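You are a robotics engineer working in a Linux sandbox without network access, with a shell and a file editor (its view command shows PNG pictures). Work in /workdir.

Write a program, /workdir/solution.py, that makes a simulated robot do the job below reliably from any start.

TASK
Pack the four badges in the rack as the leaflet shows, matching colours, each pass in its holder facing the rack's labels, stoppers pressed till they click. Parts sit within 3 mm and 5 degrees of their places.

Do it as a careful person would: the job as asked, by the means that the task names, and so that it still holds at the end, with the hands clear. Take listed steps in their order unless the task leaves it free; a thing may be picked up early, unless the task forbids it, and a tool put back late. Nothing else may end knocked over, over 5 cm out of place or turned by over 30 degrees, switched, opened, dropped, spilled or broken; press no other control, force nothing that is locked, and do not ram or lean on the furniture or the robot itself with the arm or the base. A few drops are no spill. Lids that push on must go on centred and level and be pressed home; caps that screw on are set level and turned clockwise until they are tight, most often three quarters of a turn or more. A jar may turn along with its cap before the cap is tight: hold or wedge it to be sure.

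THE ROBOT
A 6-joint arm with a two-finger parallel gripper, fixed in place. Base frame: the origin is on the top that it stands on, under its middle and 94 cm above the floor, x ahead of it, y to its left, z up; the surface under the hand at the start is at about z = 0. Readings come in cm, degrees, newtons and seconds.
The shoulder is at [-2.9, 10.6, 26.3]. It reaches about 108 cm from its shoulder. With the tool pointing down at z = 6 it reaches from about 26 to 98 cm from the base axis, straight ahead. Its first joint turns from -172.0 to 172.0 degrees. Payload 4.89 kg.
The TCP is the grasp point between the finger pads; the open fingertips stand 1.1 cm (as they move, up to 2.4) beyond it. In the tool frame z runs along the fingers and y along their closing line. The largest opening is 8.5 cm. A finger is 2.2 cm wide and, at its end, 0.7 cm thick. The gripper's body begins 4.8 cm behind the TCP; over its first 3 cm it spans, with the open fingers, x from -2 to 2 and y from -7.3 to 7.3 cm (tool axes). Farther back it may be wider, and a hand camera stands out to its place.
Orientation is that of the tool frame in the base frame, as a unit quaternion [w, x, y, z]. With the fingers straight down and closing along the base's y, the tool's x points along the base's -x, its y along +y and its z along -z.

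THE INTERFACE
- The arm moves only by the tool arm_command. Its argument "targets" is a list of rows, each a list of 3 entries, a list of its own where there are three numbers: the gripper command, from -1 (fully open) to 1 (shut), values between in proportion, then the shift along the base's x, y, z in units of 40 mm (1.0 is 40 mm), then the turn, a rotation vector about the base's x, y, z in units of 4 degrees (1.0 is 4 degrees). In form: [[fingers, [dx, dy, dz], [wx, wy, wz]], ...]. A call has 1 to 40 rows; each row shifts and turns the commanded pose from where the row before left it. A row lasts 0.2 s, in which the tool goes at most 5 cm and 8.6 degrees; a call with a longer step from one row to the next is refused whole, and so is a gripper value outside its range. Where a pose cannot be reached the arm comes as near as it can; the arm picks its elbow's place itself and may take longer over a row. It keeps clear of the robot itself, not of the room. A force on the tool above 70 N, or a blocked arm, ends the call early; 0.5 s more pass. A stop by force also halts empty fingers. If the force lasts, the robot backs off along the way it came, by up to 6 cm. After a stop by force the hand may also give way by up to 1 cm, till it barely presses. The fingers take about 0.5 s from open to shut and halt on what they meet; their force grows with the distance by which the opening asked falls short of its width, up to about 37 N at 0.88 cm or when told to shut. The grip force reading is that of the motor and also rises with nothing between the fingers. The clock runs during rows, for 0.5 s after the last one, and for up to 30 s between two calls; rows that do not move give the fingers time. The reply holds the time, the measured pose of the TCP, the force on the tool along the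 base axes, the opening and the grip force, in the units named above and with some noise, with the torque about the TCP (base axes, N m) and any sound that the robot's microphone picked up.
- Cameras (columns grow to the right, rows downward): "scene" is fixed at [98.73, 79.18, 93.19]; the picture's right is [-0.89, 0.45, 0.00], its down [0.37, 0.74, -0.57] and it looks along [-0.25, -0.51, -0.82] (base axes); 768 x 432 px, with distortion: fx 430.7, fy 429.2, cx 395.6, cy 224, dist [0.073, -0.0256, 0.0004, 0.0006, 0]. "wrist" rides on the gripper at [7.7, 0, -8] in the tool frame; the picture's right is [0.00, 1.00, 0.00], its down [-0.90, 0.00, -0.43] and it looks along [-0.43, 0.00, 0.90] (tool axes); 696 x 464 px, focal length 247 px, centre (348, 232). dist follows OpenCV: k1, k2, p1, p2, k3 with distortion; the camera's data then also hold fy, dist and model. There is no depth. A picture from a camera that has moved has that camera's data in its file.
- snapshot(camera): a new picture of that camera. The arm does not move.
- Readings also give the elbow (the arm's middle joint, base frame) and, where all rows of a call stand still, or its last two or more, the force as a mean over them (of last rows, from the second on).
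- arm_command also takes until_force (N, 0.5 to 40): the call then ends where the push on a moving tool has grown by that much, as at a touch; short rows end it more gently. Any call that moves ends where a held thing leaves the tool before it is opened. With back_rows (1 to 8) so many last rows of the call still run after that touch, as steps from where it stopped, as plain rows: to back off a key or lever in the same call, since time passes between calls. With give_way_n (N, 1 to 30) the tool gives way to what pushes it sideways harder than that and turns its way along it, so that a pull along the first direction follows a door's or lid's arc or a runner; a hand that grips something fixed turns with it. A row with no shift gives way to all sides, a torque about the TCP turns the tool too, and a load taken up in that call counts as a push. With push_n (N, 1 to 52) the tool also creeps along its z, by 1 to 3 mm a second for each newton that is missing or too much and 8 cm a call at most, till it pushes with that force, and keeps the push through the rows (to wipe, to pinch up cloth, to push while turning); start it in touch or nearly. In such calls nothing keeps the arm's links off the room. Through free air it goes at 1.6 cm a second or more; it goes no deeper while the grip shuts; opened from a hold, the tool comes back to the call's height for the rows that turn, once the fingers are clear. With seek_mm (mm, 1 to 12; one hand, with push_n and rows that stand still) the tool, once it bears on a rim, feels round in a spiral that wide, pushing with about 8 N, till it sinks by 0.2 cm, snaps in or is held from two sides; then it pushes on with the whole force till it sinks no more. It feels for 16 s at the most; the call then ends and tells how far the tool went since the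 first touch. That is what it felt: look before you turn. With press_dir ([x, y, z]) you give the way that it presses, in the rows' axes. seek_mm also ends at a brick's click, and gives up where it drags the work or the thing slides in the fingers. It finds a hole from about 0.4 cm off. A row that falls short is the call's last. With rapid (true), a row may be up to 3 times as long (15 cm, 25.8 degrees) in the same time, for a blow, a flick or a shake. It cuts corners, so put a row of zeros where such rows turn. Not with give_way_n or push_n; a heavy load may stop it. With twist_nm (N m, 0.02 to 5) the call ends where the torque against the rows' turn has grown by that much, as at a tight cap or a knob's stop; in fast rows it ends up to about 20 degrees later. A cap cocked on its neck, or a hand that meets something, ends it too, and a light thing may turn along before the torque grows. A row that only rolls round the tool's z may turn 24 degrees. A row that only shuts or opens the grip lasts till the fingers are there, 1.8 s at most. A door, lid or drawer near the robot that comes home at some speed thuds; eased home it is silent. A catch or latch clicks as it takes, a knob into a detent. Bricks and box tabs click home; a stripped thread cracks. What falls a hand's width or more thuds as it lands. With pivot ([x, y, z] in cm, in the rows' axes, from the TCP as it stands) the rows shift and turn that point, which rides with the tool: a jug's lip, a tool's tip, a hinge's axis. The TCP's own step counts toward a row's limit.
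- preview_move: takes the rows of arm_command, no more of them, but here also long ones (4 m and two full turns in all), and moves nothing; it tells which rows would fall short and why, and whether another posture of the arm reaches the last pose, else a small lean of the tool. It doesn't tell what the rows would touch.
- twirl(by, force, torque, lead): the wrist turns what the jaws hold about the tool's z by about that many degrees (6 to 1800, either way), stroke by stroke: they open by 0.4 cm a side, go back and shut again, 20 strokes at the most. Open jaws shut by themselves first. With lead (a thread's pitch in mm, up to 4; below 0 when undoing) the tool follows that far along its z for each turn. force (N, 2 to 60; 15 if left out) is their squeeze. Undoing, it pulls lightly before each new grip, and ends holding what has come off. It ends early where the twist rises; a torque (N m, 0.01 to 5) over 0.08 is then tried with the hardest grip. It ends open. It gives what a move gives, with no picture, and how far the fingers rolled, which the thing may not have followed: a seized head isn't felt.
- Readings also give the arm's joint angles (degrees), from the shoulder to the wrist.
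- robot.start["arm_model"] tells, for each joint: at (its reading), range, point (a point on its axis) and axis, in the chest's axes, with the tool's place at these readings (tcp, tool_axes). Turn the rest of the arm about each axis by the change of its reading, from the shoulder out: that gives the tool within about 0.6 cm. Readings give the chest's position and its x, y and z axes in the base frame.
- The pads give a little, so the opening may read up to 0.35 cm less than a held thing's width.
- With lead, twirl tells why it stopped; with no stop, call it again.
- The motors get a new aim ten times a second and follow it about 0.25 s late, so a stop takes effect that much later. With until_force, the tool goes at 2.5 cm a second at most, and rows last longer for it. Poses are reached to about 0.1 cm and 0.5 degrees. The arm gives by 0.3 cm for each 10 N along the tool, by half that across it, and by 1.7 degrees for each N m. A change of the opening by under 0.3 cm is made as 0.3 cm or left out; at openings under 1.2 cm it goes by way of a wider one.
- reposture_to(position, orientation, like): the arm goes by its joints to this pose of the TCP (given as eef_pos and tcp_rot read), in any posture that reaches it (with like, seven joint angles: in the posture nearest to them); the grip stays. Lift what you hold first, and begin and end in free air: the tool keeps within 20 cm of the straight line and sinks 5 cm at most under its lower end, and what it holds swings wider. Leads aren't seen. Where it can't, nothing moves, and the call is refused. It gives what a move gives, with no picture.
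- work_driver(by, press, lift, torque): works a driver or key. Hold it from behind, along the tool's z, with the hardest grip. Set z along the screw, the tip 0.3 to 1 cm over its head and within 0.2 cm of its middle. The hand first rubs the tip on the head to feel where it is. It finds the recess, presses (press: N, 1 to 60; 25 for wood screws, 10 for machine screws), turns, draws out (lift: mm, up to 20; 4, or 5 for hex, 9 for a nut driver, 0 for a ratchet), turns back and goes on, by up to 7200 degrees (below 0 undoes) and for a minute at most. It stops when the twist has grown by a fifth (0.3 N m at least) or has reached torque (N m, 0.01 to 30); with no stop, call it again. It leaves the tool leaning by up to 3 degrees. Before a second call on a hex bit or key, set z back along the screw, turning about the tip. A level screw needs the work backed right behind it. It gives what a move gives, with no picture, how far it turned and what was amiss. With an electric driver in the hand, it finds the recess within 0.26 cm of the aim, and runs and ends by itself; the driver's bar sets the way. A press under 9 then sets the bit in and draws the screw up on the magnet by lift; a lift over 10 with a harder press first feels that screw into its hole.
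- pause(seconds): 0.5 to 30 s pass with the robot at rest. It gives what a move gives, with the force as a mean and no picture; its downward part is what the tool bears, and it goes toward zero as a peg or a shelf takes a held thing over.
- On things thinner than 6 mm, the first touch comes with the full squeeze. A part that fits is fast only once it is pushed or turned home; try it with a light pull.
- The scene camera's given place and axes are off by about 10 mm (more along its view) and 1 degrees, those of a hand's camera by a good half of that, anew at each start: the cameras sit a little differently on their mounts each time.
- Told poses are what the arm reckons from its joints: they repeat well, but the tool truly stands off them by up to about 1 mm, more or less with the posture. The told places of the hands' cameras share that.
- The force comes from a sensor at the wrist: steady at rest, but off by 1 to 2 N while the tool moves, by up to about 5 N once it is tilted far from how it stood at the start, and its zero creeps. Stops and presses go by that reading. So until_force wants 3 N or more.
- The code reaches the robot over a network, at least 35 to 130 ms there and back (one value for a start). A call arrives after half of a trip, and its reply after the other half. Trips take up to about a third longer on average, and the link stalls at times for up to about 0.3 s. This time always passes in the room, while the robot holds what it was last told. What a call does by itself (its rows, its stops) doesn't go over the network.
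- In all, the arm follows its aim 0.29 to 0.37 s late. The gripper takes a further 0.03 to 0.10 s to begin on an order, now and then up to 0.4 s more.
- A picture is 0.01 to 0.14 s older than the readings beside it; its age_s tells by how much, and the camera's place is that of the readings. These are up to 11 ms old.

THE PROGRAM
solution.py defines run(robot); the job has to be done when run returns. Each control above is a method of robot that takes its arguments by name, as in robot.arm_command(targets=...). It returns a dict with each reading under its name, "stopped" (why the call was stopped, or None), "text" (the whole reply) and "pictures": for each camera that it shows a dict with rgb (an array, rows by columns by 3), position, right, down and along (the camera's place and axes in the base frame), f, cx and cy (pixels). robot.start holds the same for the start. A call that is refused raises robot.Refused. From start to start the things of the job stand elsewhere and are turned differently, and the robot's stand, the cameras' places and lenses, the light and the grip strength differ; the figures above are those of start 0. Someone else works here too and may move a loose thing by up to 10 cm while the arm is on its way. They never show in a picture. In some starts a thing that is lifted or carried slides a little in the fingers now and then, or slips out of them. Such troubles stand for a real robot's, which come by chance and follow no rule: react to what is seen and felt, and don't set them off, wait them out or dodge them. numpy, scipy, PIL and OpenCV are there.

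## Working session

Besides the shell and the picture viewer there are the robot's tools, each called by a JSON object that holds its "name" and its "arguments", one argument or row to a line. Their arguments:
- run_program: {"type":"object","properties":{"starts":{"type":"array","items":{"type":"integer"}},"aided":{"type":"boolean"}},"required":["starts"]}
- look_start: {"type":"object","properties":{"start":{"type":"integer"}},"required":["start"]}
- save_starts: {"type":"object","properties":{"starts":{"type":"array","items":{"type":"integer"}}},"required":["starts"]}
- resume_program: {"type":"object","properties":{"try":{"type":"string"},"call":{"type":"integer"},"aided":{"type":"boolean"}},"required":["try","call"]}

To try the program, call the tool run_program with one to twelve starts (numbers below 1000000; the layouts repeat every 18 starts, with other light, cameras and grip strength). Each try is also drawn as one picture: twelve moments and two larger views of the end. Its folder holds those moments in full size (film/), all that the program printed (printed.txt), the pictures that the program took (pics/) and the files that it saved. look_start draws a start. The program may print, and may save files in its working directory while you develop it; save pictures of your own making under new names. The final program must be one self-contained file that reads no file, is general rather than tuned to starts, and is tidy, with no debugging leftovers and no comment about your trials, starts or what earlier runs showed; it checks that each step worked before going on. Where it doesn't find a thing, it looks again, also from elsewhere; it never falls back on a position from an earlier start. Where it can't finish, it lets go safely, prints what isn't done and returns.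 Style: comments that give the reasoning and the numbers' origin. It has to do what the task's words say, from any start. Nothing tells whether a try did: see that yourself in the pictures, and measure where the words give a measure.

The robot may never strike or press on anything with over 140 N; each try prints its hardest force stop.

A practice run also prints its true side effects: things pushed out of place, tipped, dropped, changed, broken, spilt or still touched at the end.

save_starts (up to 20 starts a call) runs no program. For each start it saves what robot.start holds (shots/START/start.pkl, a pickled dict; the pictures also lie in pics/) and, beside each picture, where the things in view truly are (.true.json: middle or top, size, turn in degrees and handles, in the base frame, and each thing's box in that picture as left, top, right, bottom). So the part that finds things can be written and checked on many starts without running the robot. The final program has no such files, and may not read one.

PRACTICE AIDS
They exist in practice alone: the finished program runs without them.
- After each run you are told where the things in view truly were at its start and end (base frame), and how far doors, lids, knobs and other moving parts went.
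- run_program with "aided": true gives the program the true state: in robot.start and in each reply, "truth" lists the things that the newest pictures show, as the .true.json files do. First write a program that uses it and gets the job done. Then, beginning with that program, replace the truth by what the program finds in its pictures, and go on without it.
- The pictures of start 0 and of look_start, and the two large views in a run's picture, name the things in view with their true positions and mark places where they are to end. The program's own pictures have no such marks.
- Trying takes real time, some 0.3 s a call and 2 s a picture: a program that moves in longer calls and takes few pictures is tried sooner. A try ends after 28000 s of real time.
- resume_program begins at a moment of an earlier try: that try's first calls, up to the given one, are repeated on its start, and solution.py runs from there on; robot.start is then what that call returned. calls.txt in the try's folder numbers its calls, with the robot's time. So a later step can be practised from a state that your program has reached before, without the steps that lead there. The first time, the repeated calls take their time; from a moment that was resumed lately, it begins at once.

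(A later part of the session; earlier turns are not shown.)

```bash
        spots = [apply(kit.rack, (x, y, 0)) for x in range(-40, 41, 4) for y in range(-40, 21, 4)]
        for spot, yaw in itertools.product(sorted(spots, key=lambda s: np.linalg.norm(s - pose[:3, 3])), range(0, 360, 45)):
            goal = flat(*spot[:2], yaw_of(pose) + yaw)
            around = apply(goal, filled([block(0, 0, 6, 4, 3, 3)], 2))
            if (room.distance(around).min() > 2.9 and kit.on_table(around)
                    and room.admits([goal @ grasp, raised(goal @ grasp, 6)], opening, 0.5)
                    and room.admits([raised(goal, z) @ next(grasps(STOPPER_HOLD, 0)) for z in (1.5, 12)], 8.5, 1.5)):
                break
        else:
            raise Trouble("there is no free place to lay a stopper")
        log('== fetch stopper', xyy(pose), 'to', xyy(goal), xyy(grasp), 'lean', np.degrees(np.arccos(-grasp[2, 2])))  #DBG
        self.take_stopper(n, grasp, 1.2, opening)
        self.arm.travel(raised(goal @ self.grasp, 5), kit.room())
        self.put(goal, 0, 0, -0.2, 0.3, until_force=4)
        self.let_go(STOPPER_HOLD._replace(opening=opening))
        kit.stoppers.append(goal)
        kit.stoppers[-1:] = kit.spot_stoppers(kit.look_at(goal[:3, 3], yaw_of(goal) + 90, 24), goal, 6)[:1]

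    def run(self):
        kit = self.kit
        kit.explore()
        for step, kind in enumerate(STEPS):
            kit.study(kind)
            while min(kit.packed) == step:
                self.pack_from(kind)
            stand = kit.stands[kind]
            if stand.home is not None:
                self.slide(stand, stand.home)
        while min(kit.packed) == 3:
            self.pack_stopper()
        self.arm.straight(raised(self.arm.pose, 8))


def run(robot):
    try:
        Packer(robot).run()
    except Trouble as trouble:
        log('TROUBLE', trouble)  #DBG
        print("Not done:", trouble)
    log('cpu', time.process_time())  #DBG
E
python - <<'E'
s=open('/workdir/src/e_arm.py').read()
s=s.replace("        self.fingers = -1.0\n","        self.fingers = -1.0\n        self.load = ()                  # points of what it carries, in the tool frame\n",1)
s=s.replace("def travel(self, target, room, load=()):\n        way = self.route(target, room, load)","def travel(self, target, room):\n        way = self.route(target, room)")
s=s.replace("def route(self, target, room, load):","def route(self, target, room):").replace("opening = np.ceil(self.opening * 2) / 2","opening, load = np.ceil(self.opening * 2) / 2, self.load")
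open('/workdir/src/e_arm.py','w').write(s)
s=open('/workdir/src/f_kit.py').read().replace("self.arm.route(tool, room, self.arm.load)","self.arm.route(tool, room)")
open('/workdir/src/f_kit.py','w').write(s)
s=open('/workdir/src/c_vision.py').read()
s=s.replace("cell=0.4, wooden=False, hiders=()):","cell=0.4, wooden=False, hiders=(), apart=2.0):").replace("y - y[at]) < 2.0]","y - y[at]) < apart]")
s=s.replace("doubt, moved = (3, 3, 0, 0, 0, 5) + (0.3,) * 6, np.zeros(12)","moved = np.zeros(12)").replace("settle(matches, rack, doubt, spread, moved)","settle(matches, rack, CALIBRATION, spread, moved)").replace("RACK, rack, doubt, (3, 2, 2))","RACK, rack, CALIBRATION, (3, 2, 2))")
s=s.replace("\n\n\nclass Fit:","\nCALIBRATION = ON_TABLE + (0.3,) * 6     # the same, and those of the camera's mount\n\n\nclass Fit:")
s=s.replace("self.margin = 45 ","self.margin = 30 ")
open('/workdir/src/c_vision.py','w').write(s)
E
cat > dev/sim.py <<'E'
# dry run of the planning alone, with a kinematic mock robot and the true layout
from lib import *
import os; os.makedirs('/tmp/dry',exist_ok=True); C=pickle.load(open('/workdir/dev/cal2.pkl','rb')); os.chdir('/tmp/dry')
G=globals(); LINES=[]
def log(*a):
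    if isinstance(a[0],str) and a[0].startswith(('==','TROUBLE')): LINES.append(' '.join(str(np.round(x,0).tolist() if isinstance(x,(np.ndarray,np.floating)) else x) for x in a))
class Mock:
    def __init__(s,n):
        s.start=start(n); s.r=dict(s.start); s.T=shift(*s.r['eef_pos'])@DOWN; s.rows=0; s.width=None
    def arm_command(s,targets,**kw):
        for g,d,w in targets:
            assert np.linalg.norm(d)*4<5 and np.linalg.norm(w)*4<8.6,(d,w)
            p=s.T[:3,3]+np.array(d)*4; s.T=turn(*np.array(w)*4)@s.T; s.T[:3,3]=p; s.rows+=1
            q=inverse(s.T); assert q is not None,s.T
        x,y,z,w=Rotation.from_matrix(s.T[:3,:3]).as_quat()
        s.r=dict(s.r,eef_pos=s.T[:3,3].tolist(),tcp_rot=[w,x,y,z],width=max((1-g)*4.25,s.width or 0),stopped=None); s.r['joint angles']=np.insert(q,2,0)
        return s.r
class FakeFit:
    def __init__(s,v,shape,pose,*a,**k): s.pose=pose; s.support=1
Fit=FakeFit; search=lambda v,sh,c,r,yaws,*a,**k:[(1,flat(c[0],c[1],np.mean(yaws)))]
Arm.look=lambda s:None
_take=Packer.take
def take(s,pose,grasp,hold,*a,**k): s.arm.robot.width=hold.width; _take(s,pose,grasp,hold,*a,**k)
Packer.take=take
Kit.spot_stoppers=lambda s,v,near,r:[near]
for n in map(int,sys.argv[1:]) if sys.argv[1:] else range(18):
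    def explore(k):
        k.arm.straight(raised(k.arm.pose,45-k.arm.pose[2,3]),step=4); k.sweep(52,58,range(-90,91,30)); a=k.roll_views(C[n][1][:3,3],32); h=k.arm.pose[2,3]
        _,k.rack,k.leaflet=C[n]; k.labels=list(COLOURS); k.stoppers=[flat(*xyy(p)) for p in tparts(truth(n),'stopper')]
        for K in STEPS: k.stands[K]=Stand(K,tstand(n,K.name))
        for K,cs in ((PASS,'black orange green blue'),(BUNDLE,'blue green orange black')): k.stands[K].parts={sl:(c,0) for sl,c in zip(K.slots,cs.split())}
        ends=sorted((apply(k.rack,(x,0,0)) for x in (-7,7)),key=np.linalg.norm); b=k.roll_views(ends[0],17)
        if len(a)+len(b)<8 or h>32.5 or k.arm.pose[2,3]>17.5: LINES.append(f'== rolls {len(a)} {h:.0f} {len(b)} {k.arm.pose[2,3]:.0f}')
    def study(k,K):
        st=k.stands[K]; v=sum((k.look_at(apply(st.pose,(0,0,4)),yaw_of(st.pose)+y,26,12) for y in (-90,90)),[])
        if len(v)<2: LINES.append(f'== study {K.name} {len(v)}')
    Kit.explore=explore; Kit.study=study; LINES.clear(); r=Mock(n); t0=time.time(); run(r)
    print(n,r.rows,f'{time.time()-t0:.0f}s',*[l[3:] for l in LINES if not l.endswith('lean 0.0')],sep=' | ',flush=True)
E
cd dev; python sim.py
```

```text
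Traceback (most recent call last):
  File "/workdir/dev/sim.py", line 37, in <module>
    Kit.explore=explore; Kit.study=study; LINES.clear(); r=Mock(n); t0=time.time(); run(r)
                                                                                    ~~~^^^
  File "sol", line 1304, in run
  File "sol", line 1293, in run
  File "sol", line 1154, in pack_from
  File "sol", line 1167, in check_stand
  File "sol", line 413, in __init__
  File "sol", line 413, in <genexpr>
  File "sol", line 355, in match_edges
AttributeError: 'NoneType' object has no attribute 'project'
```

```bash
cd /workdir; ls; wc -l src/*.py dev/*.py; cat build.py; cat src/a_base.py src/b_shapes.py
```

```text
build.py
data
dev
pics
runs
shots
solution.py
src
start0
v
   113 src/a_base.py
    97 src/b_shapes.py
   335 src/c_vision.py
   109 src/d_reach.py
    90 src/e_arm.py
   259 src/f_kit.py
   305 src/g_pack.py
    38 dev/arm0.py
    13 dev/c1.py
    19 dev/c2.py
    24 dev/c3.py
    17 dev/c4.py
    16 dev/c5.py
   110 dev/eng.py
    42 dev/f1.py
    18 dev/f2.py
    31 dev/f3.py
    15 dev/f4.py
    20 dev/geo.py
    20 dev/kin.py
    19 dev/l1.py
    21 dev/l2.py
    43 dev/lib.py
    19 dev/m1.py
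     5 dev/m2.py
    11 dev/m3.py
    30 dev/m4.py
    34 dev/mv.py
    25 dev/r1.py
    22 dev/r2.py
    14 dev/show.py
    38 dev/sim.py
    16 dev/t1.py
    18 dev/t2.py
    23 dev/t3.py
    12 dev/t4.py
    21 dev/t5.py
    31 dev/t6.py
    15 dev/x1.py
  2108 total
import glob,re,sys
def build(debug=True,extra=''):
    t=''.join(open(f).read() for f in sorted(glob.glob('/workdir/src/*.py')))
    if not debug:
        t=re.sub(r'(?ms)^[ \t]*#DBG\{\n.*?^[ \t]*#DBG\}\n','',t)
        t=''.join(l for l in t.splitlines(True) if '#DBG' not in l)
    return t+extra
if __name__=='__main__':
    extra=open(sys.argv[2]).read() if len(sys.argv)>2 else ''
    open('/workdir/solution.py','w').write(build(sys.argv[1]!='final',extra))
"""Packs four badges: sleeves, lanyard bundles, passes and stoppers, in the leaflet's order.

Lengths are in cm and angles in degrees; a pose is a 4 x 4 matrix in the base frame, and the
table top is z = 0.  Each thing's own frame has x along its width, y towards its front and its
origin in the middle of its foot.
"""
import collections
import functools
import itertools

import cv2
import numpy as np
from scipy import fft
from scipy.optimize import linear_sum_assignment
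from scipy.spatial.transform import Rotation

UP = np.array([0.0, 0.0, 1.0])


class Trouble(Exception):
    """A step did not work; the text says what was seen or felt."""


# ---------------------------------------------------------------------------------- poses

def shift(x=0.0, y=0.0, z=0.0):
    pose = np.eye(4)
    pose[:3, 3] = x, y, z
    return pose


def turn(x=0.0, y=0.0, z=0.0):
    """The pose that turns by this rotation vector."""
    pose = np.eye(4)
    pose[:3, :3] = cv2.Rodrigues(np.radians([x, y, z]).astype(float))[0]
    return pose


def flat(x, y, yaw):
    """A thing that stands on the table."""
    return shift(x, y) @ turn(z=yaw)


def inv(pose):
    back = np.eye(4)
    back[:3, :3] = pose[:3, :3].T
    back[:3, 3] = -pose[:3, 3] @ pose[:3, :3]
    return back


def apply(pose, points):
    return np.asarray(points, float) @ pose[:3, :3].T + pose[:3, 3]


def yaw_of(pose):
    return np.degrees(np.arctan2(pose[1, 0], pose[0, 0]))


def step_between(a, b):
    """The shift and the rotation vector, in base axes, that take pose a to pose b."""
    return b[:3, 3] - a[:3, 3], Rotation.from_matrix(b[:3, :3] @ a[:3, :3].T).as_rotvec(degrees=True)


def gap(a, b):
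    """How far two poses are apart: (cm, degrees)."""
    return tuple(np.linalg.norm(part) for part in step_between(a, b))


def between(a, b, t):
    move, spin = step_between(a, b)
    pose = turn(*spin * t) @ a
    pose[:3, 3] = a[:3, 3] + move * t
    return pose


def raised(pose, z):
    return shift(z=z) @ pose


def pose_of(position, columns):
    pose = shift(*position)
    u, _, v = np.linalg.svd(np.array(columns, float).T)
    pose[:3, :3] = u @ v
    return pose


# Fingers straight down, closing along y; the camera is then on the -x side and looks towards +x.
DOWN = np.diag([-1.0, 1.0, -1.0, 1.0])
#DBG{
import pickle, time
_LOG = []; _N = [0]; _TRUTH = [None]; _TAG = ['']
def log(*a):
    if isinstance(a[0], str) and a[0] == 'cmd':
        o = a[3]; _CLK[0] = o['clock']
        a = ('  cmd', a[1], a[2] or '', o['clock'], o['eef_pos'], 'F', o['wrist_force'], o['ft_torque'], 'w', o['width'], o['grasp_force'], o['stopped'] or '', o.get('heard', ''))
    with open('log.txt', 'a') as f:
        print(*[np.round(x, 2).tolist() if isinstance(x, (np.ndarray, np.floating)) else x for x in a], file=f)
_CLK = [0]
def keep(view, shot):
    view.number = _N[0]; _N[0] += 1; _TRUTH[0] = shot.get('truth'); view.truth = _TRUTH[0]
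    pic = dict(shot['pictures']['wrist']); pic['rgb'] = cv2.imencode('.png', pic['rgb'])[1]
    pickle.dump(dict(picture=pic, width=view.opening, truth=view.truth, mount=view.mount.true, tag=_TAG[0]), open('v%03d.pkl' % view.number, 'wb'))
    log('look', view.number, _TAG[0], view.tool[:3, 3])
    return view
def xyy(T): return np.array([T[0, 3], T[1, 3], yaw_of(T)])
def tparts(kind):
    return [(t, shift(*t['centre'])) for t in _TRUTH[0] or [] if [k for k in ('stopper', 'sleeve', 'bundle', 'pass') if k in t['name']][0] == kind]
def tcheck(label, kind, pose, height):
    c = apply(pose, (0, 0, height / 2)); T = tparts(kind)
    if T:
        t = min(T, key=lambda t: np.linalg.norm(t[1][:3, 3] - c))[0]
        log('TRUE', label, t['name'], 'off', apply(inv(pose), t['centre']) - (0, 0, height / 2), 'yaw', round(float((t['yaw'] + 180 - yaw_of(pose) + 180) % 360 - 180), 1), 'tilt', t['tilt'], t['foot_top_z'])
#DBG}

# --------------------------------------------------------------------------------- shapes

def outline(x, y, half_x, half_y, z):
    """The four edges of a level rectangle."""
    corners = [(x + a * half_x, y + b * half_y, z) for a, b in ((-1, -1), (1, -1), (1, 1), (-1, 1))]
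    return list(zip(corners, corners[1:] + corners[:1]))


def block(x, y, half_x, half_y, z0, z1):
    return (x - half_x, y - half_y, z0), (x + half_x, y + half_y, z1)


def filled(blocks, spacing):
    """Points all through the blocks."""
    return np.array([p for low, high in blocks for p in itertools.product(
        *(np.linspace(a, b, 1 + int(np.ceil(abs(b - a) / spacing))) for a, b in zip(low, high)))])


def walls(x, y, outer, inner, top):
    """The four walls of a pocket, as blocks."""
    (a, b), (c, d) = outer, inner
    return ([block(x, y + s * (b + d) / 2, a, (b - d) / 2, 0, top) for s in (-1, 1)]
            + [block(x + s * (a + c) / 2, y, (a - c) / 2, b, 0, top) for s in (-1, 1)])


class Shape:
    """The edges that a thing shows, as points with tangents, and the blocks that hide them."""

    def __init__(self, edges, blocks=(), spacing=0.5):
        points, tangents = [], []
        for start, end in np.array(edges, float):
            length = np.linalg.norm(end - start)
            count = max(1, int(length / spacing))
            points += [start + (end - start) * (k + 1) / (count + 1) for k in range(count)]
            tangents += [(end - start) / length] * count
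        self.points, self.tangents = np.array(points), np.array(tangents)
        self.blocks = np.array(blocks, float).reshape(-1, 2, 3)


# All sizes below were measured by fitting these outlines to calibrated close-ups of the kit.
POCKET_X = (15.6, 5.2, -5.2, -15.6)     # the rack's pockets, left to right as seen from its labels


def rack_shape():
    edges, blocks = outline(0, 0, 21.2, 3.2, 1.2), [block(0, 0, 21.2, 3.2, -1, 1.2)]
    for x in POCKET_X:
        edges += outline(x, 0, 4.9, 1.745, 4.0) + outline(x, 0, 4.25, 1.1, 3.75)
        blocks += walls(x, 0, (4.9, 1.745), (4.25, 1.1), 3.75)
    return Shape(edges, blocks)


def leaflet_shape():
    """The board's outline and its long printed lines."""
    lines = [((-21, 0), (21, 0)), ((-21, 30), (21, 30)), ((-21, 0), (-21, 30)), ((21, 0), (21, 30)),
             ((-20, 26.8), (20, 26.8)), ((-20, 13.6), (20, 13.6)), ((-20, 7.2), (-6.4, 7.2)), ((-20, 5.3), (-6.4, 5.3))]
    return Shape([apply(LEAFLET_LEAN, [(x, 0, z) for x, z in line]) for line in lines], spacing=1.0)


def patch(half_x, y, z0, z1):
    """Points all over an upright rectangle on a part's face."""
    return filled([((-half_x, y, z0), (half_x, y, z1))], 0.4)


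# How a thing is gripped by its faces: the height of its top, how far below that the fingertips
# go, the opening to come with, and the width that the gripper then reads.
Hold = collections.namedtuple("Hold", "top depth opening width")


class Kind:
    """One sort of part, and the stand with four slots that it comes in (all widths are halves)."""

    def __init__(self, name, size, hold, base, slot, outer, inner, top):
        self.name, self.size, self.hold = name, size, Hold(size[2], *hold)
        self.base, self.top = base, top
        self.slots = [(a * slot[0], b * slot[1]) for a in (-1, 1) for b in (-1, 1)]
        wide = inner[1] > 1             # a wide slot shows its rim and has room for a finger
        edges, blocks = outline(0, 0, *base, 1.0), [block(0, 0, *base, -1, 1.0)]
        for x, y in self.slots:
            edges += outline(x, y, *outer, top) + (outline(x, y, *inner, top) if wide else [])
            blocks += walls(x, y, outer, inner, top)
        self.stand = Shape(edges, blocks)
        # The stand is pulled by an empty slot: by its outer wall if it is wide, else by both walls.
        thickness = outer[1] - inner[1] if wide else 2 * outer[1]
        self.handle, self.handle_offset = Hold(top, 1.3, thickness + 1.8, thickness), outer[1] - thickness / 2


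LEAFLET_LEAN = turn(x=31)
RACK, LEAFLET = rack_shape(), leaflet_shape()
SLEEVE = Kind("sleeve", (4.2, 1.05, 11.6), (2.4, 4.5, 2.1), (10.3, 6.3), (5.3, 3.8), (4.8, 1.65), (4.3, 1.15), 2.8)
BUNDLE = Kind("bundle", (3.7, 0.65, 10.4), (0.95, 2.5, 0.16), (9.3, 5.8), (4.8, 4.2), (4.1, 0.8), (3.6, 0.3), 2.8)
PASS = Kind("pass", (2.7, 0.04, 8.56), (1.2, 2.5, 0.08), (7.3, 4.35), (3.8, 3.0), (3.3, 0.6), (2.8, 0.1), 3.2)
STOPPER = Shape(outline(0, 0, 4.2, 1.05, 1.7) + outline(0, 0, 4.2, 1.05, 0.6),
                [block(0, 0, 4.2, 1.05, 0.6, 1.7)], 0.3)
# A stopper is held by its head alone: fingertips lower than that would land on the sleeve's rim.
STOPPER_HOLD = Hold(1.7, 0.95, 4.0, 2.1)
RIM = 12.8                              # the top of a sleeve in the rack
```

```bash
cd /workdir; cat src/c_vision.py src/d_reach.py
```

```text
# --------------------------------------------------------------------------------- seeing

def finger_tip(opening):
    """How far the fingertips stand beyond the TCP: they swing on 5.7 cm links."""
    return np.sqrt(5.715 ** 2 - (opening / 2 - 0.49) ** 2) - 3.3 + 0.1 * opening / 8.5


def hand_blocks(opening):
    """The gripper in the tool frame: pad, finger and links of each side, and the palm."""
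    tip, y = finger_tip(opening), opening / 2
    side = [((-1.1, y, tip - 3.75), (1.1, y + 0.7, tip)),
            ((-1.35, y + 0.4, tip - 6.0), (1.35, y + 1.5, tip - 1.3)),
            ((-1.35, y + 0.4, tip - 6.0), (1.35, y + 3.0, tip - 4.0)),
            ((-2.0, y - 0.3, tip - 8.0), (2.0, y + 3.3, tip - 4.9)),
            ((-2.0, 0.0, -9.0), (2.0, 5.8 + 0.3 * y, -4.8))]
    mirrored = [((a[0], -b[1], a[2]), (b[0], -a[1], b[2])) for a, b in side]
    return np.array(side + mirrored + [((-3.8, -3.8, -9.0), (2.0, 3.8, -4.8))])


def corners_of(low, high):
    return np.array(list(itertools.product(*zip(low, high))))


class Mount:
    """Where the wrist camera sits on the tool: as the robot tells it, and as measured."""

    def __init__(self, start):
        picture, model = start["pictures"]["wrist"], start["arm_model"]
        tool = pose_of(np.add(model["tcp"], start["chest position"]), model["tool_axes"])
        self.told = inv(tool) @ camera_pose(picture)
        # One reading's turn is rough; the camera's axes on the tool are known to be these.
        self.told[:3, :3] = (turn(y=-25.45) @ turn(z=90))[:3, :3]
        self.true = self.told.copy()
        self.margin = 30                # px kept clear round the gripper until it is calibrated


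def camera_pose(picture):
    return pose_of(picture["position"], [picture["right"], picture["down"], picture["along"]])


class View:
    """A wrist picture, with the tool's pose and the opening at which it was taken."""

    def __init__(self, picture, opening, mount):
        self.rgb, self.opening, self.mount = picture["rgb"], opening, mount
        self.tool = camera_pose(picture) @ inv(mount.told)
        self.f = picture["f"]
        self.centre = np.array([picture["cx"], picture["cy"]]) - 0.5    # pixel middles are whole
        # The square root evens out the grain between light and dark.
        self.image = cv2.GaussianBlur(np.sqrt(self.rgb.astype(np.float32) + 4), (0, 0), 0.6)
        rows = cv2.blur(self.image, (1, 5))
        self.grain = float(np.median(np.linalg.norm(np.diff(rows[::3], axis=1), axis=2)))
        self._free = None

    @property
    def camera(self):
        return self.tool @ self.mount.true

    def pixels(self, in_camera):
        return in_camera[..., :2] / np.maximum(in_camera[..., 2:], 0.5) * self.f + self.centre

    def project(self, points):
        return self.pixels(apply(inv(self.camera), points))

    @property
    def free(self):
        """1 where the picture shows the room and not the gripper."""
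        if self._free is None or self._free[0] != self.mount.margin:
            mask = np.zeros(self.rgb.shape[:2], np.uint8)
            for low, high in hand_blocks(self.opening):
                uv = self.pixels(apply(inv(self.mount.true), corners_of(low, high)))
                cv2.fillConvexPoly(mask, cv2.convexHull(np.round(uv).astype(np.int32)), 1)
            mask = cv2.distanceTransform(1 - mask, cv2.DIST_L2, 3) > self.mount.margin
            mask[:4] = mask[-4:] = mask[:, :4] = mask[:, -4:] = False
            self._free = self.mount.margin, mask.astype(np.uint8)
        return self._free[1]

    def shows(self, points, hiders=()):
        """Which points lie in the picture, hidden neither by the gripper nor by (pose, blocks)."""
        in_camera = apply(inv(self.camera), points)
        u, v = np.round(self.pixels(in_camera)).astype(int).T
        rows, columns = self.free.shape
        seen = (in_camera[:, 2] > 2) & (self.free[v.clip(0, rows - 1), u.clip(0, columns - 1)] > 0)
        for pose, blocks in hiders:
            if len(blocks) and seen.any():
                back = inv(pose)
                seen[seen] = ~blocked(apply(back, points[seen]), apply(back, self.camera[:3, 3]), blocks)
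        return seen

    def colours(self, points):
        return sample(self.image, self.project(points)[None])[0] ** 2

    def white(self):
        """The table's colour: that of the picture's lighter part."""
        colours = self.image[::4, ::4][self.free[::4, ::4] > 0] ** 2
        return np.median(colours[colours.sum(1) >= np.percentile(colours.sum(1), 50)], 0)

    def woodness(self):
        """0 to 1.  Wood's log(red / green) lies about 0.2 above that of the table and the floor."""
        warm = cv2.GaussianBlur(2 * np.log(self.image[..., 0] / self.image[..., 1]), (0, 0), 1)
        return np.clip((warm - np.median(warm[self.free > 0]) - 0.06) / 0.07, 0, 1)


def sample(image, uv, how=cv2.INTER_LINEAR):
    uv = uv.astype(np.float32)
    return cv2.remap(image, uv[..., 0], uv[..., 1], how, borderMode=cv2.BORDER_REPLICATE)


def blocked(points, eye, blocks):
    """Whether the sight lines from the points to the eye pass through any of the blocks."""
    rays = eye - points
    rays[np.abs(rays) < 1e-9] = 1e-9
    blocks = np.asarray(blocks, float)
    a = (blocks[:, 0] + 0.03 - points[:, None]) / rays[:, None]
    b = (blocks[:, 1] - 0.03 - points[:, None]) / rays[:, None]
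    enter, leave = np.minimum(a, b).max(2), np.maximum(a, b).min(2)
    return ((leave > enter) & (leave > 0) & (enter < 1)).any(1)


def nearest_edges(view, uv, tangent, reach):
    """For each pixel the normal, the way along it to the likeliest edge, and a weight, 0 to 1."""
    normal = np.c_[-tangent[:, 1], tangent[:, 0]]
    steps = np.arange(-reach - 1, reach + 1.01, 0.5)
    across = uv[:, None] + normal[:, None] * steps[:, None]
    profile = sum(sample(view.image, across + k * tangent[:, None], cv2.INTER_CUBIC) for k in range(-2, 3)) / 5
    slope, steps = np.linalg.norm(profile[:, 2:] - profile[:, :-2], axis=2), steps[1:-1]
    middle = slope[:, 1:-1]
    merit = middle * np.exp(-0.5 * (steps[1:-1] / (0.6 * reach)) ** 2)
    merit *= (middle >= slope[:, 2:]) & (middle > slope[:, :-2])
    row, best = np.arange(len(uv)), merit.argmax(1) + 1
    a, b, c = (slope[row, best + k] for k in (-1, 0, 1))
    offset = steps[best] + 0.25 * (a - c) / np.minimum(a - 2 * b + c, -1e-6)
    weight = np.clip((b - 2 * view.grain) / (0.15 + 2 * view.grain), 0, 1) * (merit.max(1) > 0)
    return normal, np.where(weight > 0, offset, 0), weight


Match = collections.namedtuple("Match", "view points tangents normal edge weight")


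def match_edges(view, shape, pose, reach, hiders=()):
    """The shape's visible points, each with the picture's edge next to it (or None)."""
    points = apply(pose, shape.points)
    uv = view.project(points)
    along = view.project(points + 0.1 * shape.tangents @ pose[:3, :3].T) - uv
    length = np.linalg.norm(along, axis=1)
    seen = view.shows(points, [(pose, shape.blocks), *hiders]) & (length > 0.1)
    if not seen.any():
        return None
    normal, offset, weight = nearest_edges(view, uv[seen], along[seen] / length[seen, None], reach)
    return Match(view, shape.points[seen], shape.tangents[seen], normal, uv[seen] + normal * offset[:, None], weight)


def misfit(match, pose):
    """Pixel distances from the edges, and how they change with the thing's and the camera's pose."""
    view, points, _, normal, edge, _ = match
    to_camera = inv(view.camera) @ pose
    c = apply(to_camera, points)
    pull = np.c_[normal, -(normal * c[:, :2]).sum(1) / c[:, 2]] * (view.f / c[:, 2:])
    own, degree = pull @ to_camera[:3, :3], np.pi / 180
    slopes = np.c_[own, np.cross(points, own) * degree, -pull, np.cross(pull, c) * degree]
    return ((view.pixels(c) - edge) * normal).sum(1), slopes


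def settle(matches, pose, doubt, spread, moved):
    """Robust Gauss-Newton steps on the pose and, with twelve doubts, on the camera's mount too.

    doubt holds how unsure the first guess is (cm and degrees, in the thing's axes; 0 is fixed),
    spread the pixel distance at which an edge counts half, moved the corrections so far.
    """
    free = np.flatnonzero(doubt)
    stiffness = 1 / np.asarray(doubt, float)[free] ** 2
    for _ in range(3):
        errors, slopes = (np.concatenate(part) for part in zip(*(misfit(m, pose) for m in matches)))
        weight = np.concatenate([m.weight for m in matches]) / (1 + (errors / spread) ** 2)
        slopes, change = slopes[:, free], np.zeros(12)
        change[free] = -np.linalg.solve(slopes.T @ (slopes * weight[:, None]) + np.diag(stiffness),
                                        slopes.T @ (weight * errors) + stiffness * moved[free])
        moved += change
        pose = pose @ shift(*change[:3]) @ turn(*change[3:6])
        if len(doubt) > 6:
            mount = matches[0].view.mount
            mount.true = mount.true @ shift(*change[6:9]) @ turn(*change[9:])
    return pose


ON_TABLE = (1.0, 1.0, 0, 0, 0, 5.0)     # doubts of a thing that can only slide and turn
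CALIBRATION = ON_TABLE + (0.3,) * 6     # the same, and those of the camera's mount


class Fit:
    """A shape's pose refined on the edges in some views.

    support is the share of its visible points that lie on an edge: the lesser of the shares
    along and across it, since a thing that has slid along itself still matches its long edges.
    """

    def __init__(self, views, shape, pose, doubt=ON_TABLE, reaches=(5, 3, 2, 2), hiders=()):
        self.pose, self.support, self.matches = pose, 0.0, []
        moved = np.zeros(12)
        for reach in reaches:
            matches = [m for m in (match_edges(v, shape, self.pose, reach, hiders) for v in views) if m]
            if not matches:
                return
            self.pose = settle(matches, self.pose, doubt, 0.2 * reach, moved)
        hits = np.concatenate([m.weight * (np.abs(misfit(m, self.pose)[0]) < 1) for m in matches])
        along = np.concatenate([np.abs(m.tangents[:, 0]) > 0.7 for m in matches])
        self.support = min(hits[part].sum() / max(part.sum(), 6) for part in (along, ~along))
        self.matches = matches


def edge_field(views, origin, cell, size, z, wooden, hiders):
    """The edges in the level plane z as a map: strength times exp(2i * direction)."""
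    y, x = np.mgrid[:size[0], :size[1]]
    grid = np.dstack([origin[0] + cell * x, origin[1] + cell * y, np.full(size, z)])
    field, total = np.zeros(size, np.complex64), np.full(size, 1e-9, np.float32)
    for view in views:
        uv = view.project(grid)
        coarse = grid[::4, ::4]
        seen = view.shows(coarse.reshape(-1, 3), hiders).reshape(coarse.shape[:2])
        if not seen.any():
            continue
        seen = np.repeat(np.repeat(seen, 4, 0), 4, 1)[:size[0], :size[1]] & (sample(view.free, uv) > 0)
        distance = np.linalg.norm(grid - view.camera[:3, 3], axis=2)
        blur = 0.4 * cell * view.f / distance[seen].min(initial=100)
        image = sample(cv2.GaussianBlur(view.image, (0, 0), blur), uv)
        slope = cv2.Sobel(image, -1, 1, 0, scale=1 / 8) + 1j * cv2.Sobel(image, -1, 0, 1, scale=1 / 8)
        edges = (slope ** 2).sum(2)
        edges /= np.abs(edges) + (0.4 if wooden else 0.12) ** 2
        if wooden:
            edges *= sample(cv2.dilate(view.woodness(), np.ones((5, 5))), uv)
        weight = seen * (50 / distance) ** 3
        field += edges * weight
        total += weight
    return field / total


def search(views, shape, centre, radius, yaws, count, cell=0.4, wooden=False, hiders=(), apart=2.0):
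    """The likeliest poses of a shape on the table, by correlating its level edges with the views'."""
    level = np.abs(shape.tangents[:, 2]) < 1e-6
    points, tangents = shape.points[level], shape.tangents[level]
    extent = np.linalg.norm(points[:, :2], axis=1).max()
    size = (cv2.getOptimalDFTSize(int(2 * (radius + extent) / cell) + 2),) * 2
    origin = np.asarray(centre[:2]) - cell * (size[0] // 2)
    heights = np.unique(points[:, 2].round(2))
    spectra = [fft.fft2(edge_field(views, origin, cell, size, z, wooden, hiders)) for z in heights]
    best, best_yaw = np.full(size, -1.0), np.zeros(size)
    for yaw in yaws:
        column, row = np.round(apply(turn(z=yaw), points)[:, :2] / cell).astype(int).T
        normal = -((tangents[:, 0] + 1j * tangents[:, 1]) * np.exp(1j * np.radians(yaw))) ** 2
        product = 0
        for z, spectrum in zip(heights, spectra):
            stencil, here = np.zeros(size, np.complex64), np.abs(points[:, 2] - z) < 0.01
            np.add.at(stencil, (row[here], column[here]), normal[here])
            product = product + spectrum * fft.fft2(stencil).conj()
        score = fft.ifft2(product).real / len(points)
        best_yaw[score > best] = yaw
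        best = np.maximum(best, score)
    y, x = np.mgrid[:size[0], :size[1]] * cell + origin[::-1, None, None]
    best[np.hypot(x - centre[0], y - centre[1]) > radius] = -1
    found = []
    for _ in range(count):
        at = np.unravel_index(best.argmax(), size)
        found.append((best[at], flat(x[at], y[at], best_yaw[at])))
        best[np.hypot(x - x[at], y - y[at]) < apart] = -1
    return found


def wood_map(views, origin, cell, size):
    """The wood that the views show, from above, at about the height of the rack's walls."""
    y, x = np.mgrid[:size[0], :size[1]]
    grid = np.dstack([origin[0] + cell * x, origin[1] + cell * y, np.full(size, 2.5)])
    wood, total = np.zeros(size, np.float32), np.full(size, 1e-9, np.float32)
    for view in views:
        in_camera = apply(inv(view.camera), grid)
        uv = view.pixels(in_camera)
        steepness = view.camera[2, 3] / np.linalg.norm(in_camera, axis=2)
        weight = (in_camera[..., 2] > 2) * sample(view.free, uv, cv2.INTER_NEAREST) * steepness ** 8
        wood += weight * sample(view.woodness(), uv)
        total += weight
    return wood / total


def rough_rack(views):
    """The rack as the only bar of wood 42 cm long with bare table round it; None if there is none."""
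    origin, cell = (-40, -110), 0.6
    wood = wood_map(views, origin, cell, (366, 260))
    y, x = np.mgrid[-43:44, -43:44] * cell
    best, pose = 0.55, None             # a whole rack scores over 0.8, a stand about 0.4
    for yaw in range(0, 180, 3):
        along, across = np.abs(apply(turn(z=-yaw), np.dstack([x, y, 0 * x]))[..., :2]).transpose(2, 0, 1)
        bar = (along < 21) & (across < 2.2)
        ring = (along < 24) & (across < 7) & ((along > 22) | (across > 4.5))
        score = cv2.filter2D(wood, -1, (bar / bar.sum() - ring / ring.sum()).astype(np.float32))
        row, column = np.unravel_index(score.argmax(), score.shape)
        if score[row, column] > best:
            best, pose = score[row, column], flat(origin[0] + cell * column, origin[1] + cell * row, yaw)
    return pose


def calibrate(views, rack, leeway):
    """Measures the camera's mount on the rack, seen with the hand turned in different ways.

    Each view first finds the rack by itself, within leeway of the given pose; then one rack pose
    and one mount have to explain the edges of all of them.  Returns that joint fit.
    """
    matches = []
    for view in views:
        if view.shows(apply(rack, RACK.points)).mean() > 0.4:
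            (_, pose), = search([view], RACK, rack[:2, 3], leeway, yaw_of(rack) + np.arange(-5, 6), 1, wooden=True)
            fit = Fit([view], RACK, pose, (1, 1, 1, 0, 0, 3), (4, 3, 2))
            if fit.support > 0.4:
                matches += fit.matches
    if len(matches) < 2:
        raise Trouble("the rack shows in too few pictures to calibrate the camera")
    moved = np.zeros(12)
    for spread in (20, 4, 1):
        rack = settle(matches, rack, CALIBRATION, spread, moved)
    views[0].mount.margin = 5
    return Fit([match.view for match in matches], RACK, rack, CALIBRATION, (3, 2, 2))


def tint(views, pose, points, normal, hiders):
    """The colour of a flat patch against the table's, as (weight, log ratios) for each view of it."""
    points, normal = apply(pose, points), pose[:3, :3] @ normal
    found = []
    for view in views:
        sight = view.camera[:3, 3] - points.mean(0)
        distance = np.linalg.norm(sight)
        seen = view.shows(points, hiders)
        if seen.mean() > 0.6 and sight @ normal > 0.25 * distance:
            colour = np.median(view.colours(points[seen]), 0)
            found.append((view, sight @ normal / distance ** 3, np.log(colour / view.white)))
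    return found

# ------------------------------------------------------------------------------- reaching

# The arm's build, read off robot.start["arm_model"]: where its first two axes cross, its
# links' lengths and the ranges of its six joints, each less a few degrees.
SHOULDER = np.array([6.0, 0.0, 26.3])
UPPER_ARM, FOREARM, WRIST_SIDE, WRIST_OUT, HAND = 42.5, 39.2, 13.4, 10.0, 24.2
JOINT_RANGES = np.array([(-168, 168), (-93, 110), (8, 162), (-64, 271), (15, 165), (-174, 174)])


def cross(a, b):
    return np.array([a[1] * b[2] - a[2] * b[1], a[2] * b[0] - a[0] * b[2], a[0] * b[1] - a[1] * b[0]])


def forward(joints):
    """The tool's pose at these joint angles, and the links as (from, to, radius)."""
    base, shoulder, elbow, pitch, swing, roll = np.radians(joints)
    out = np.array([np.cos(base), np.sin(base), 0])
    side = cross(UP, out)
    bend = SHOULDER + UPPER_ARM * (out * np.sin(shoulder) + UP * np.cos(shoulder))
    wrist = bend + FOREARM * (out * np.sin(shoulder + elbow) + UP * np.cos(shoulder + elbow))
    link = out * np.cos(shoulder + elbow - pitch) - UP * np.sin(shoulder + elbow - pitch)
    z = side * np.cos(swing) + cross(side, link) * np.sin(swing)
    x = -link * np.cos(roll) + cross(link, z) * np.sin(roll)
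    knuckle = wrist + WRIST_SIDE * side + WRIST_OUT * link
    tool = shift(*knuckle + HAND * z)
    tool[:3, :3] = np.c_[x, cross(z, x), z]
    return tool, [(SHOULDER + 13.8 * side, bend + 13.8 * side, 5.0), (bend + 2 * side, bend + 15 * side, 5.8),
                  (bend, wrist, 3.9), (wrist - 1.3 * side, wrist + WRIST_SIDE * side, 4.0),
                  (knuckle - 12 * link, knuckle, 4.0), (knuckle - 2 * z, knuckle + 13.5 * z, 4.0)]


def inverse(tool):
    """The joint angles for a tool pose, elbow up as at the start; None if it is out of reach."""
    x, z = tool[:3, 0], tool[:3, 2]
    knuckle = tool[:3, 3] - HAND * z - SHOULDER
    radius = np.hypot(*knuckle[:2])
    if radius < WRIST_SIDE + 3:
        return None
    base = np.arctan2(knuckle[1], knuckle[0]) - np.arcsin(WRIST_SIDE / radius)
    out = np.array([np.cos(base), np.sin(base), 0])
    side = cross(UP, out)
    link = cross(z, side) / max(np.linalg.norm(cross(z, side)), 1e-9)
    a, b = (knuckle - WRIST_OUT * link) @ out, (knuckle - WRIST_OUT * link)[2]
    elbow = np.arccos(np.clip((a * a + b * b - UPPER_ARM ** 2 - FOREARM ** 2) / (2 * UPPER_ARM * FOREARM), -1, 1))
    shoulder = np.arctan2(a, b) - np.arctan2(FOREARM * np.sin(elbow), UPPER_ARM + FOREARM * np.cos(elbow))
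    joints = np.degrees([base, shoulder, elbow, shoulder + elbow - np.arctan2(-link[2], link @ out),
                         np.arccos(z @ side), np.arctan2(x @ cross(link, z), -x @ link)])
    return joints if ((joints > JOINT_RANGES[:, 0]) & (joints < JOINT_RANGES[:, 1])).all() else None


@functools.lru_cache(maxsize=None)
def hand_balls(opening):
    """The gripper and its camera as balls (x, y, z, radius) in the tool frame."""
    points = filled(hand_blocks(opening), 2.2)
    radius = np.where(points[:, 2] > -2.5, 0.0, 0.4)    # nothing to spare at the fingertips
    return np.vstack([np.c_[points, radius], [8.5, 0, -9.5, 3.8], [5.0, 0, -11.0, 3.5]])


# The robot's own plate and the mast on it, measured in pictures, and the table.
FIXTURES = [(np.eye(4), [block(0, -4, 15.5, 19, 0, 10.3), block(-9, -16, 5, 5, 0, 120),
                         block(0, 0, 300, 300, -9, 0)])]


class Room:
    """What the arm has to keep clear of, as (pose, blocks)."""

    def __init__(self, things):
        things = [(inv(pose), b) for pose, blocks in [*FIXTURES, *things] for b in blocks]
        self.turns = np.array([back[:3, :3].T for back, _ in things])
        self.middles = np.array([np.mean(b, 0) - back[:3, 3] for back, b in things])[:, None]
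        self.halves = np.array([np.subtract(b[1], b[0]) / 2 for _, b in things])[:, None]

    def distance(self, points):
        """How far each point is from the nearest thing; below 0 inside it."""
        outside = np.abs(points @ self.turns - self.middles) - self.halves
        return (np.linalg.norm(np.maximum(outside, 0), axis=2) + np.minimum(outside.max(2), 0)).min(0)

    def clearance(self, joints, opening, load=()):
        """The least distance from the arm, and from the points of its load, to anything."""
        tool, links = forward(joints)
        hand = np.vstack([hand_balls(opening), np.c_[np.reshape(load, (-1, 3)), np.zeros(len(load))]])
        points, radii = [apply(tool, hand[:, :3])], [hand[:, 3]]
        column = np.linalg.norm(points[0] - points[0].clip([*SHOULDER[:2], 0], SHOULDER), axis=1) - 8
        for a, b, radius in links:
            points.append(np.linspace(a, b, 2 + int(np.linalg.norm(b - a) / 2.5)))
            radii.append(np.full(len(points[-1]), radius))
        return min((self.distance(np.vstack(points)) - np.concatenate(radii)).min(), (column - radii[0]).min())

    def admits(self, tools, opening, spare=0.3):
        """Whether the arm reaches all these tool poses, touching nothing, with travel left for corrections."""
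        joints = [inverse(tool) for tool in tools]
        if any(q is None for q in joints):
            return False
        travel_left = np.minimum(joints - JOINT_RANGES[:, 0], JOINT_RANGES[:, 1] - joints)
        return ((travel_left > (4, 4, 9, 4, 10, 4)).all() and np.ptp(joints, axis=0)[5] < 150
                and all(self.clearance(q, opening) > spare for q in joints))


def grasps(hold, most):
    """Tool poses, in the thing's frame, for a grip on its top edge; the upright ones first.

    A grip on the faces leaves the hand free to lean in their plane, which adds up to 14 cm of reach.
    """
    for lean in sorted(range(-most, most + 1, 5), key=abs):
        corner = 1.1 * abs(np.sin(np.radians(lean)))    # a leaning fingertip's corner goes lower
        for flip in (0, 180):
            yield (shift(z=hold.top - hold.depth + corner) @ turn(y=lean) @ turn(z=flip) @ DOWN
                   @ shift(z=-finger_tip(hold.width)))
```

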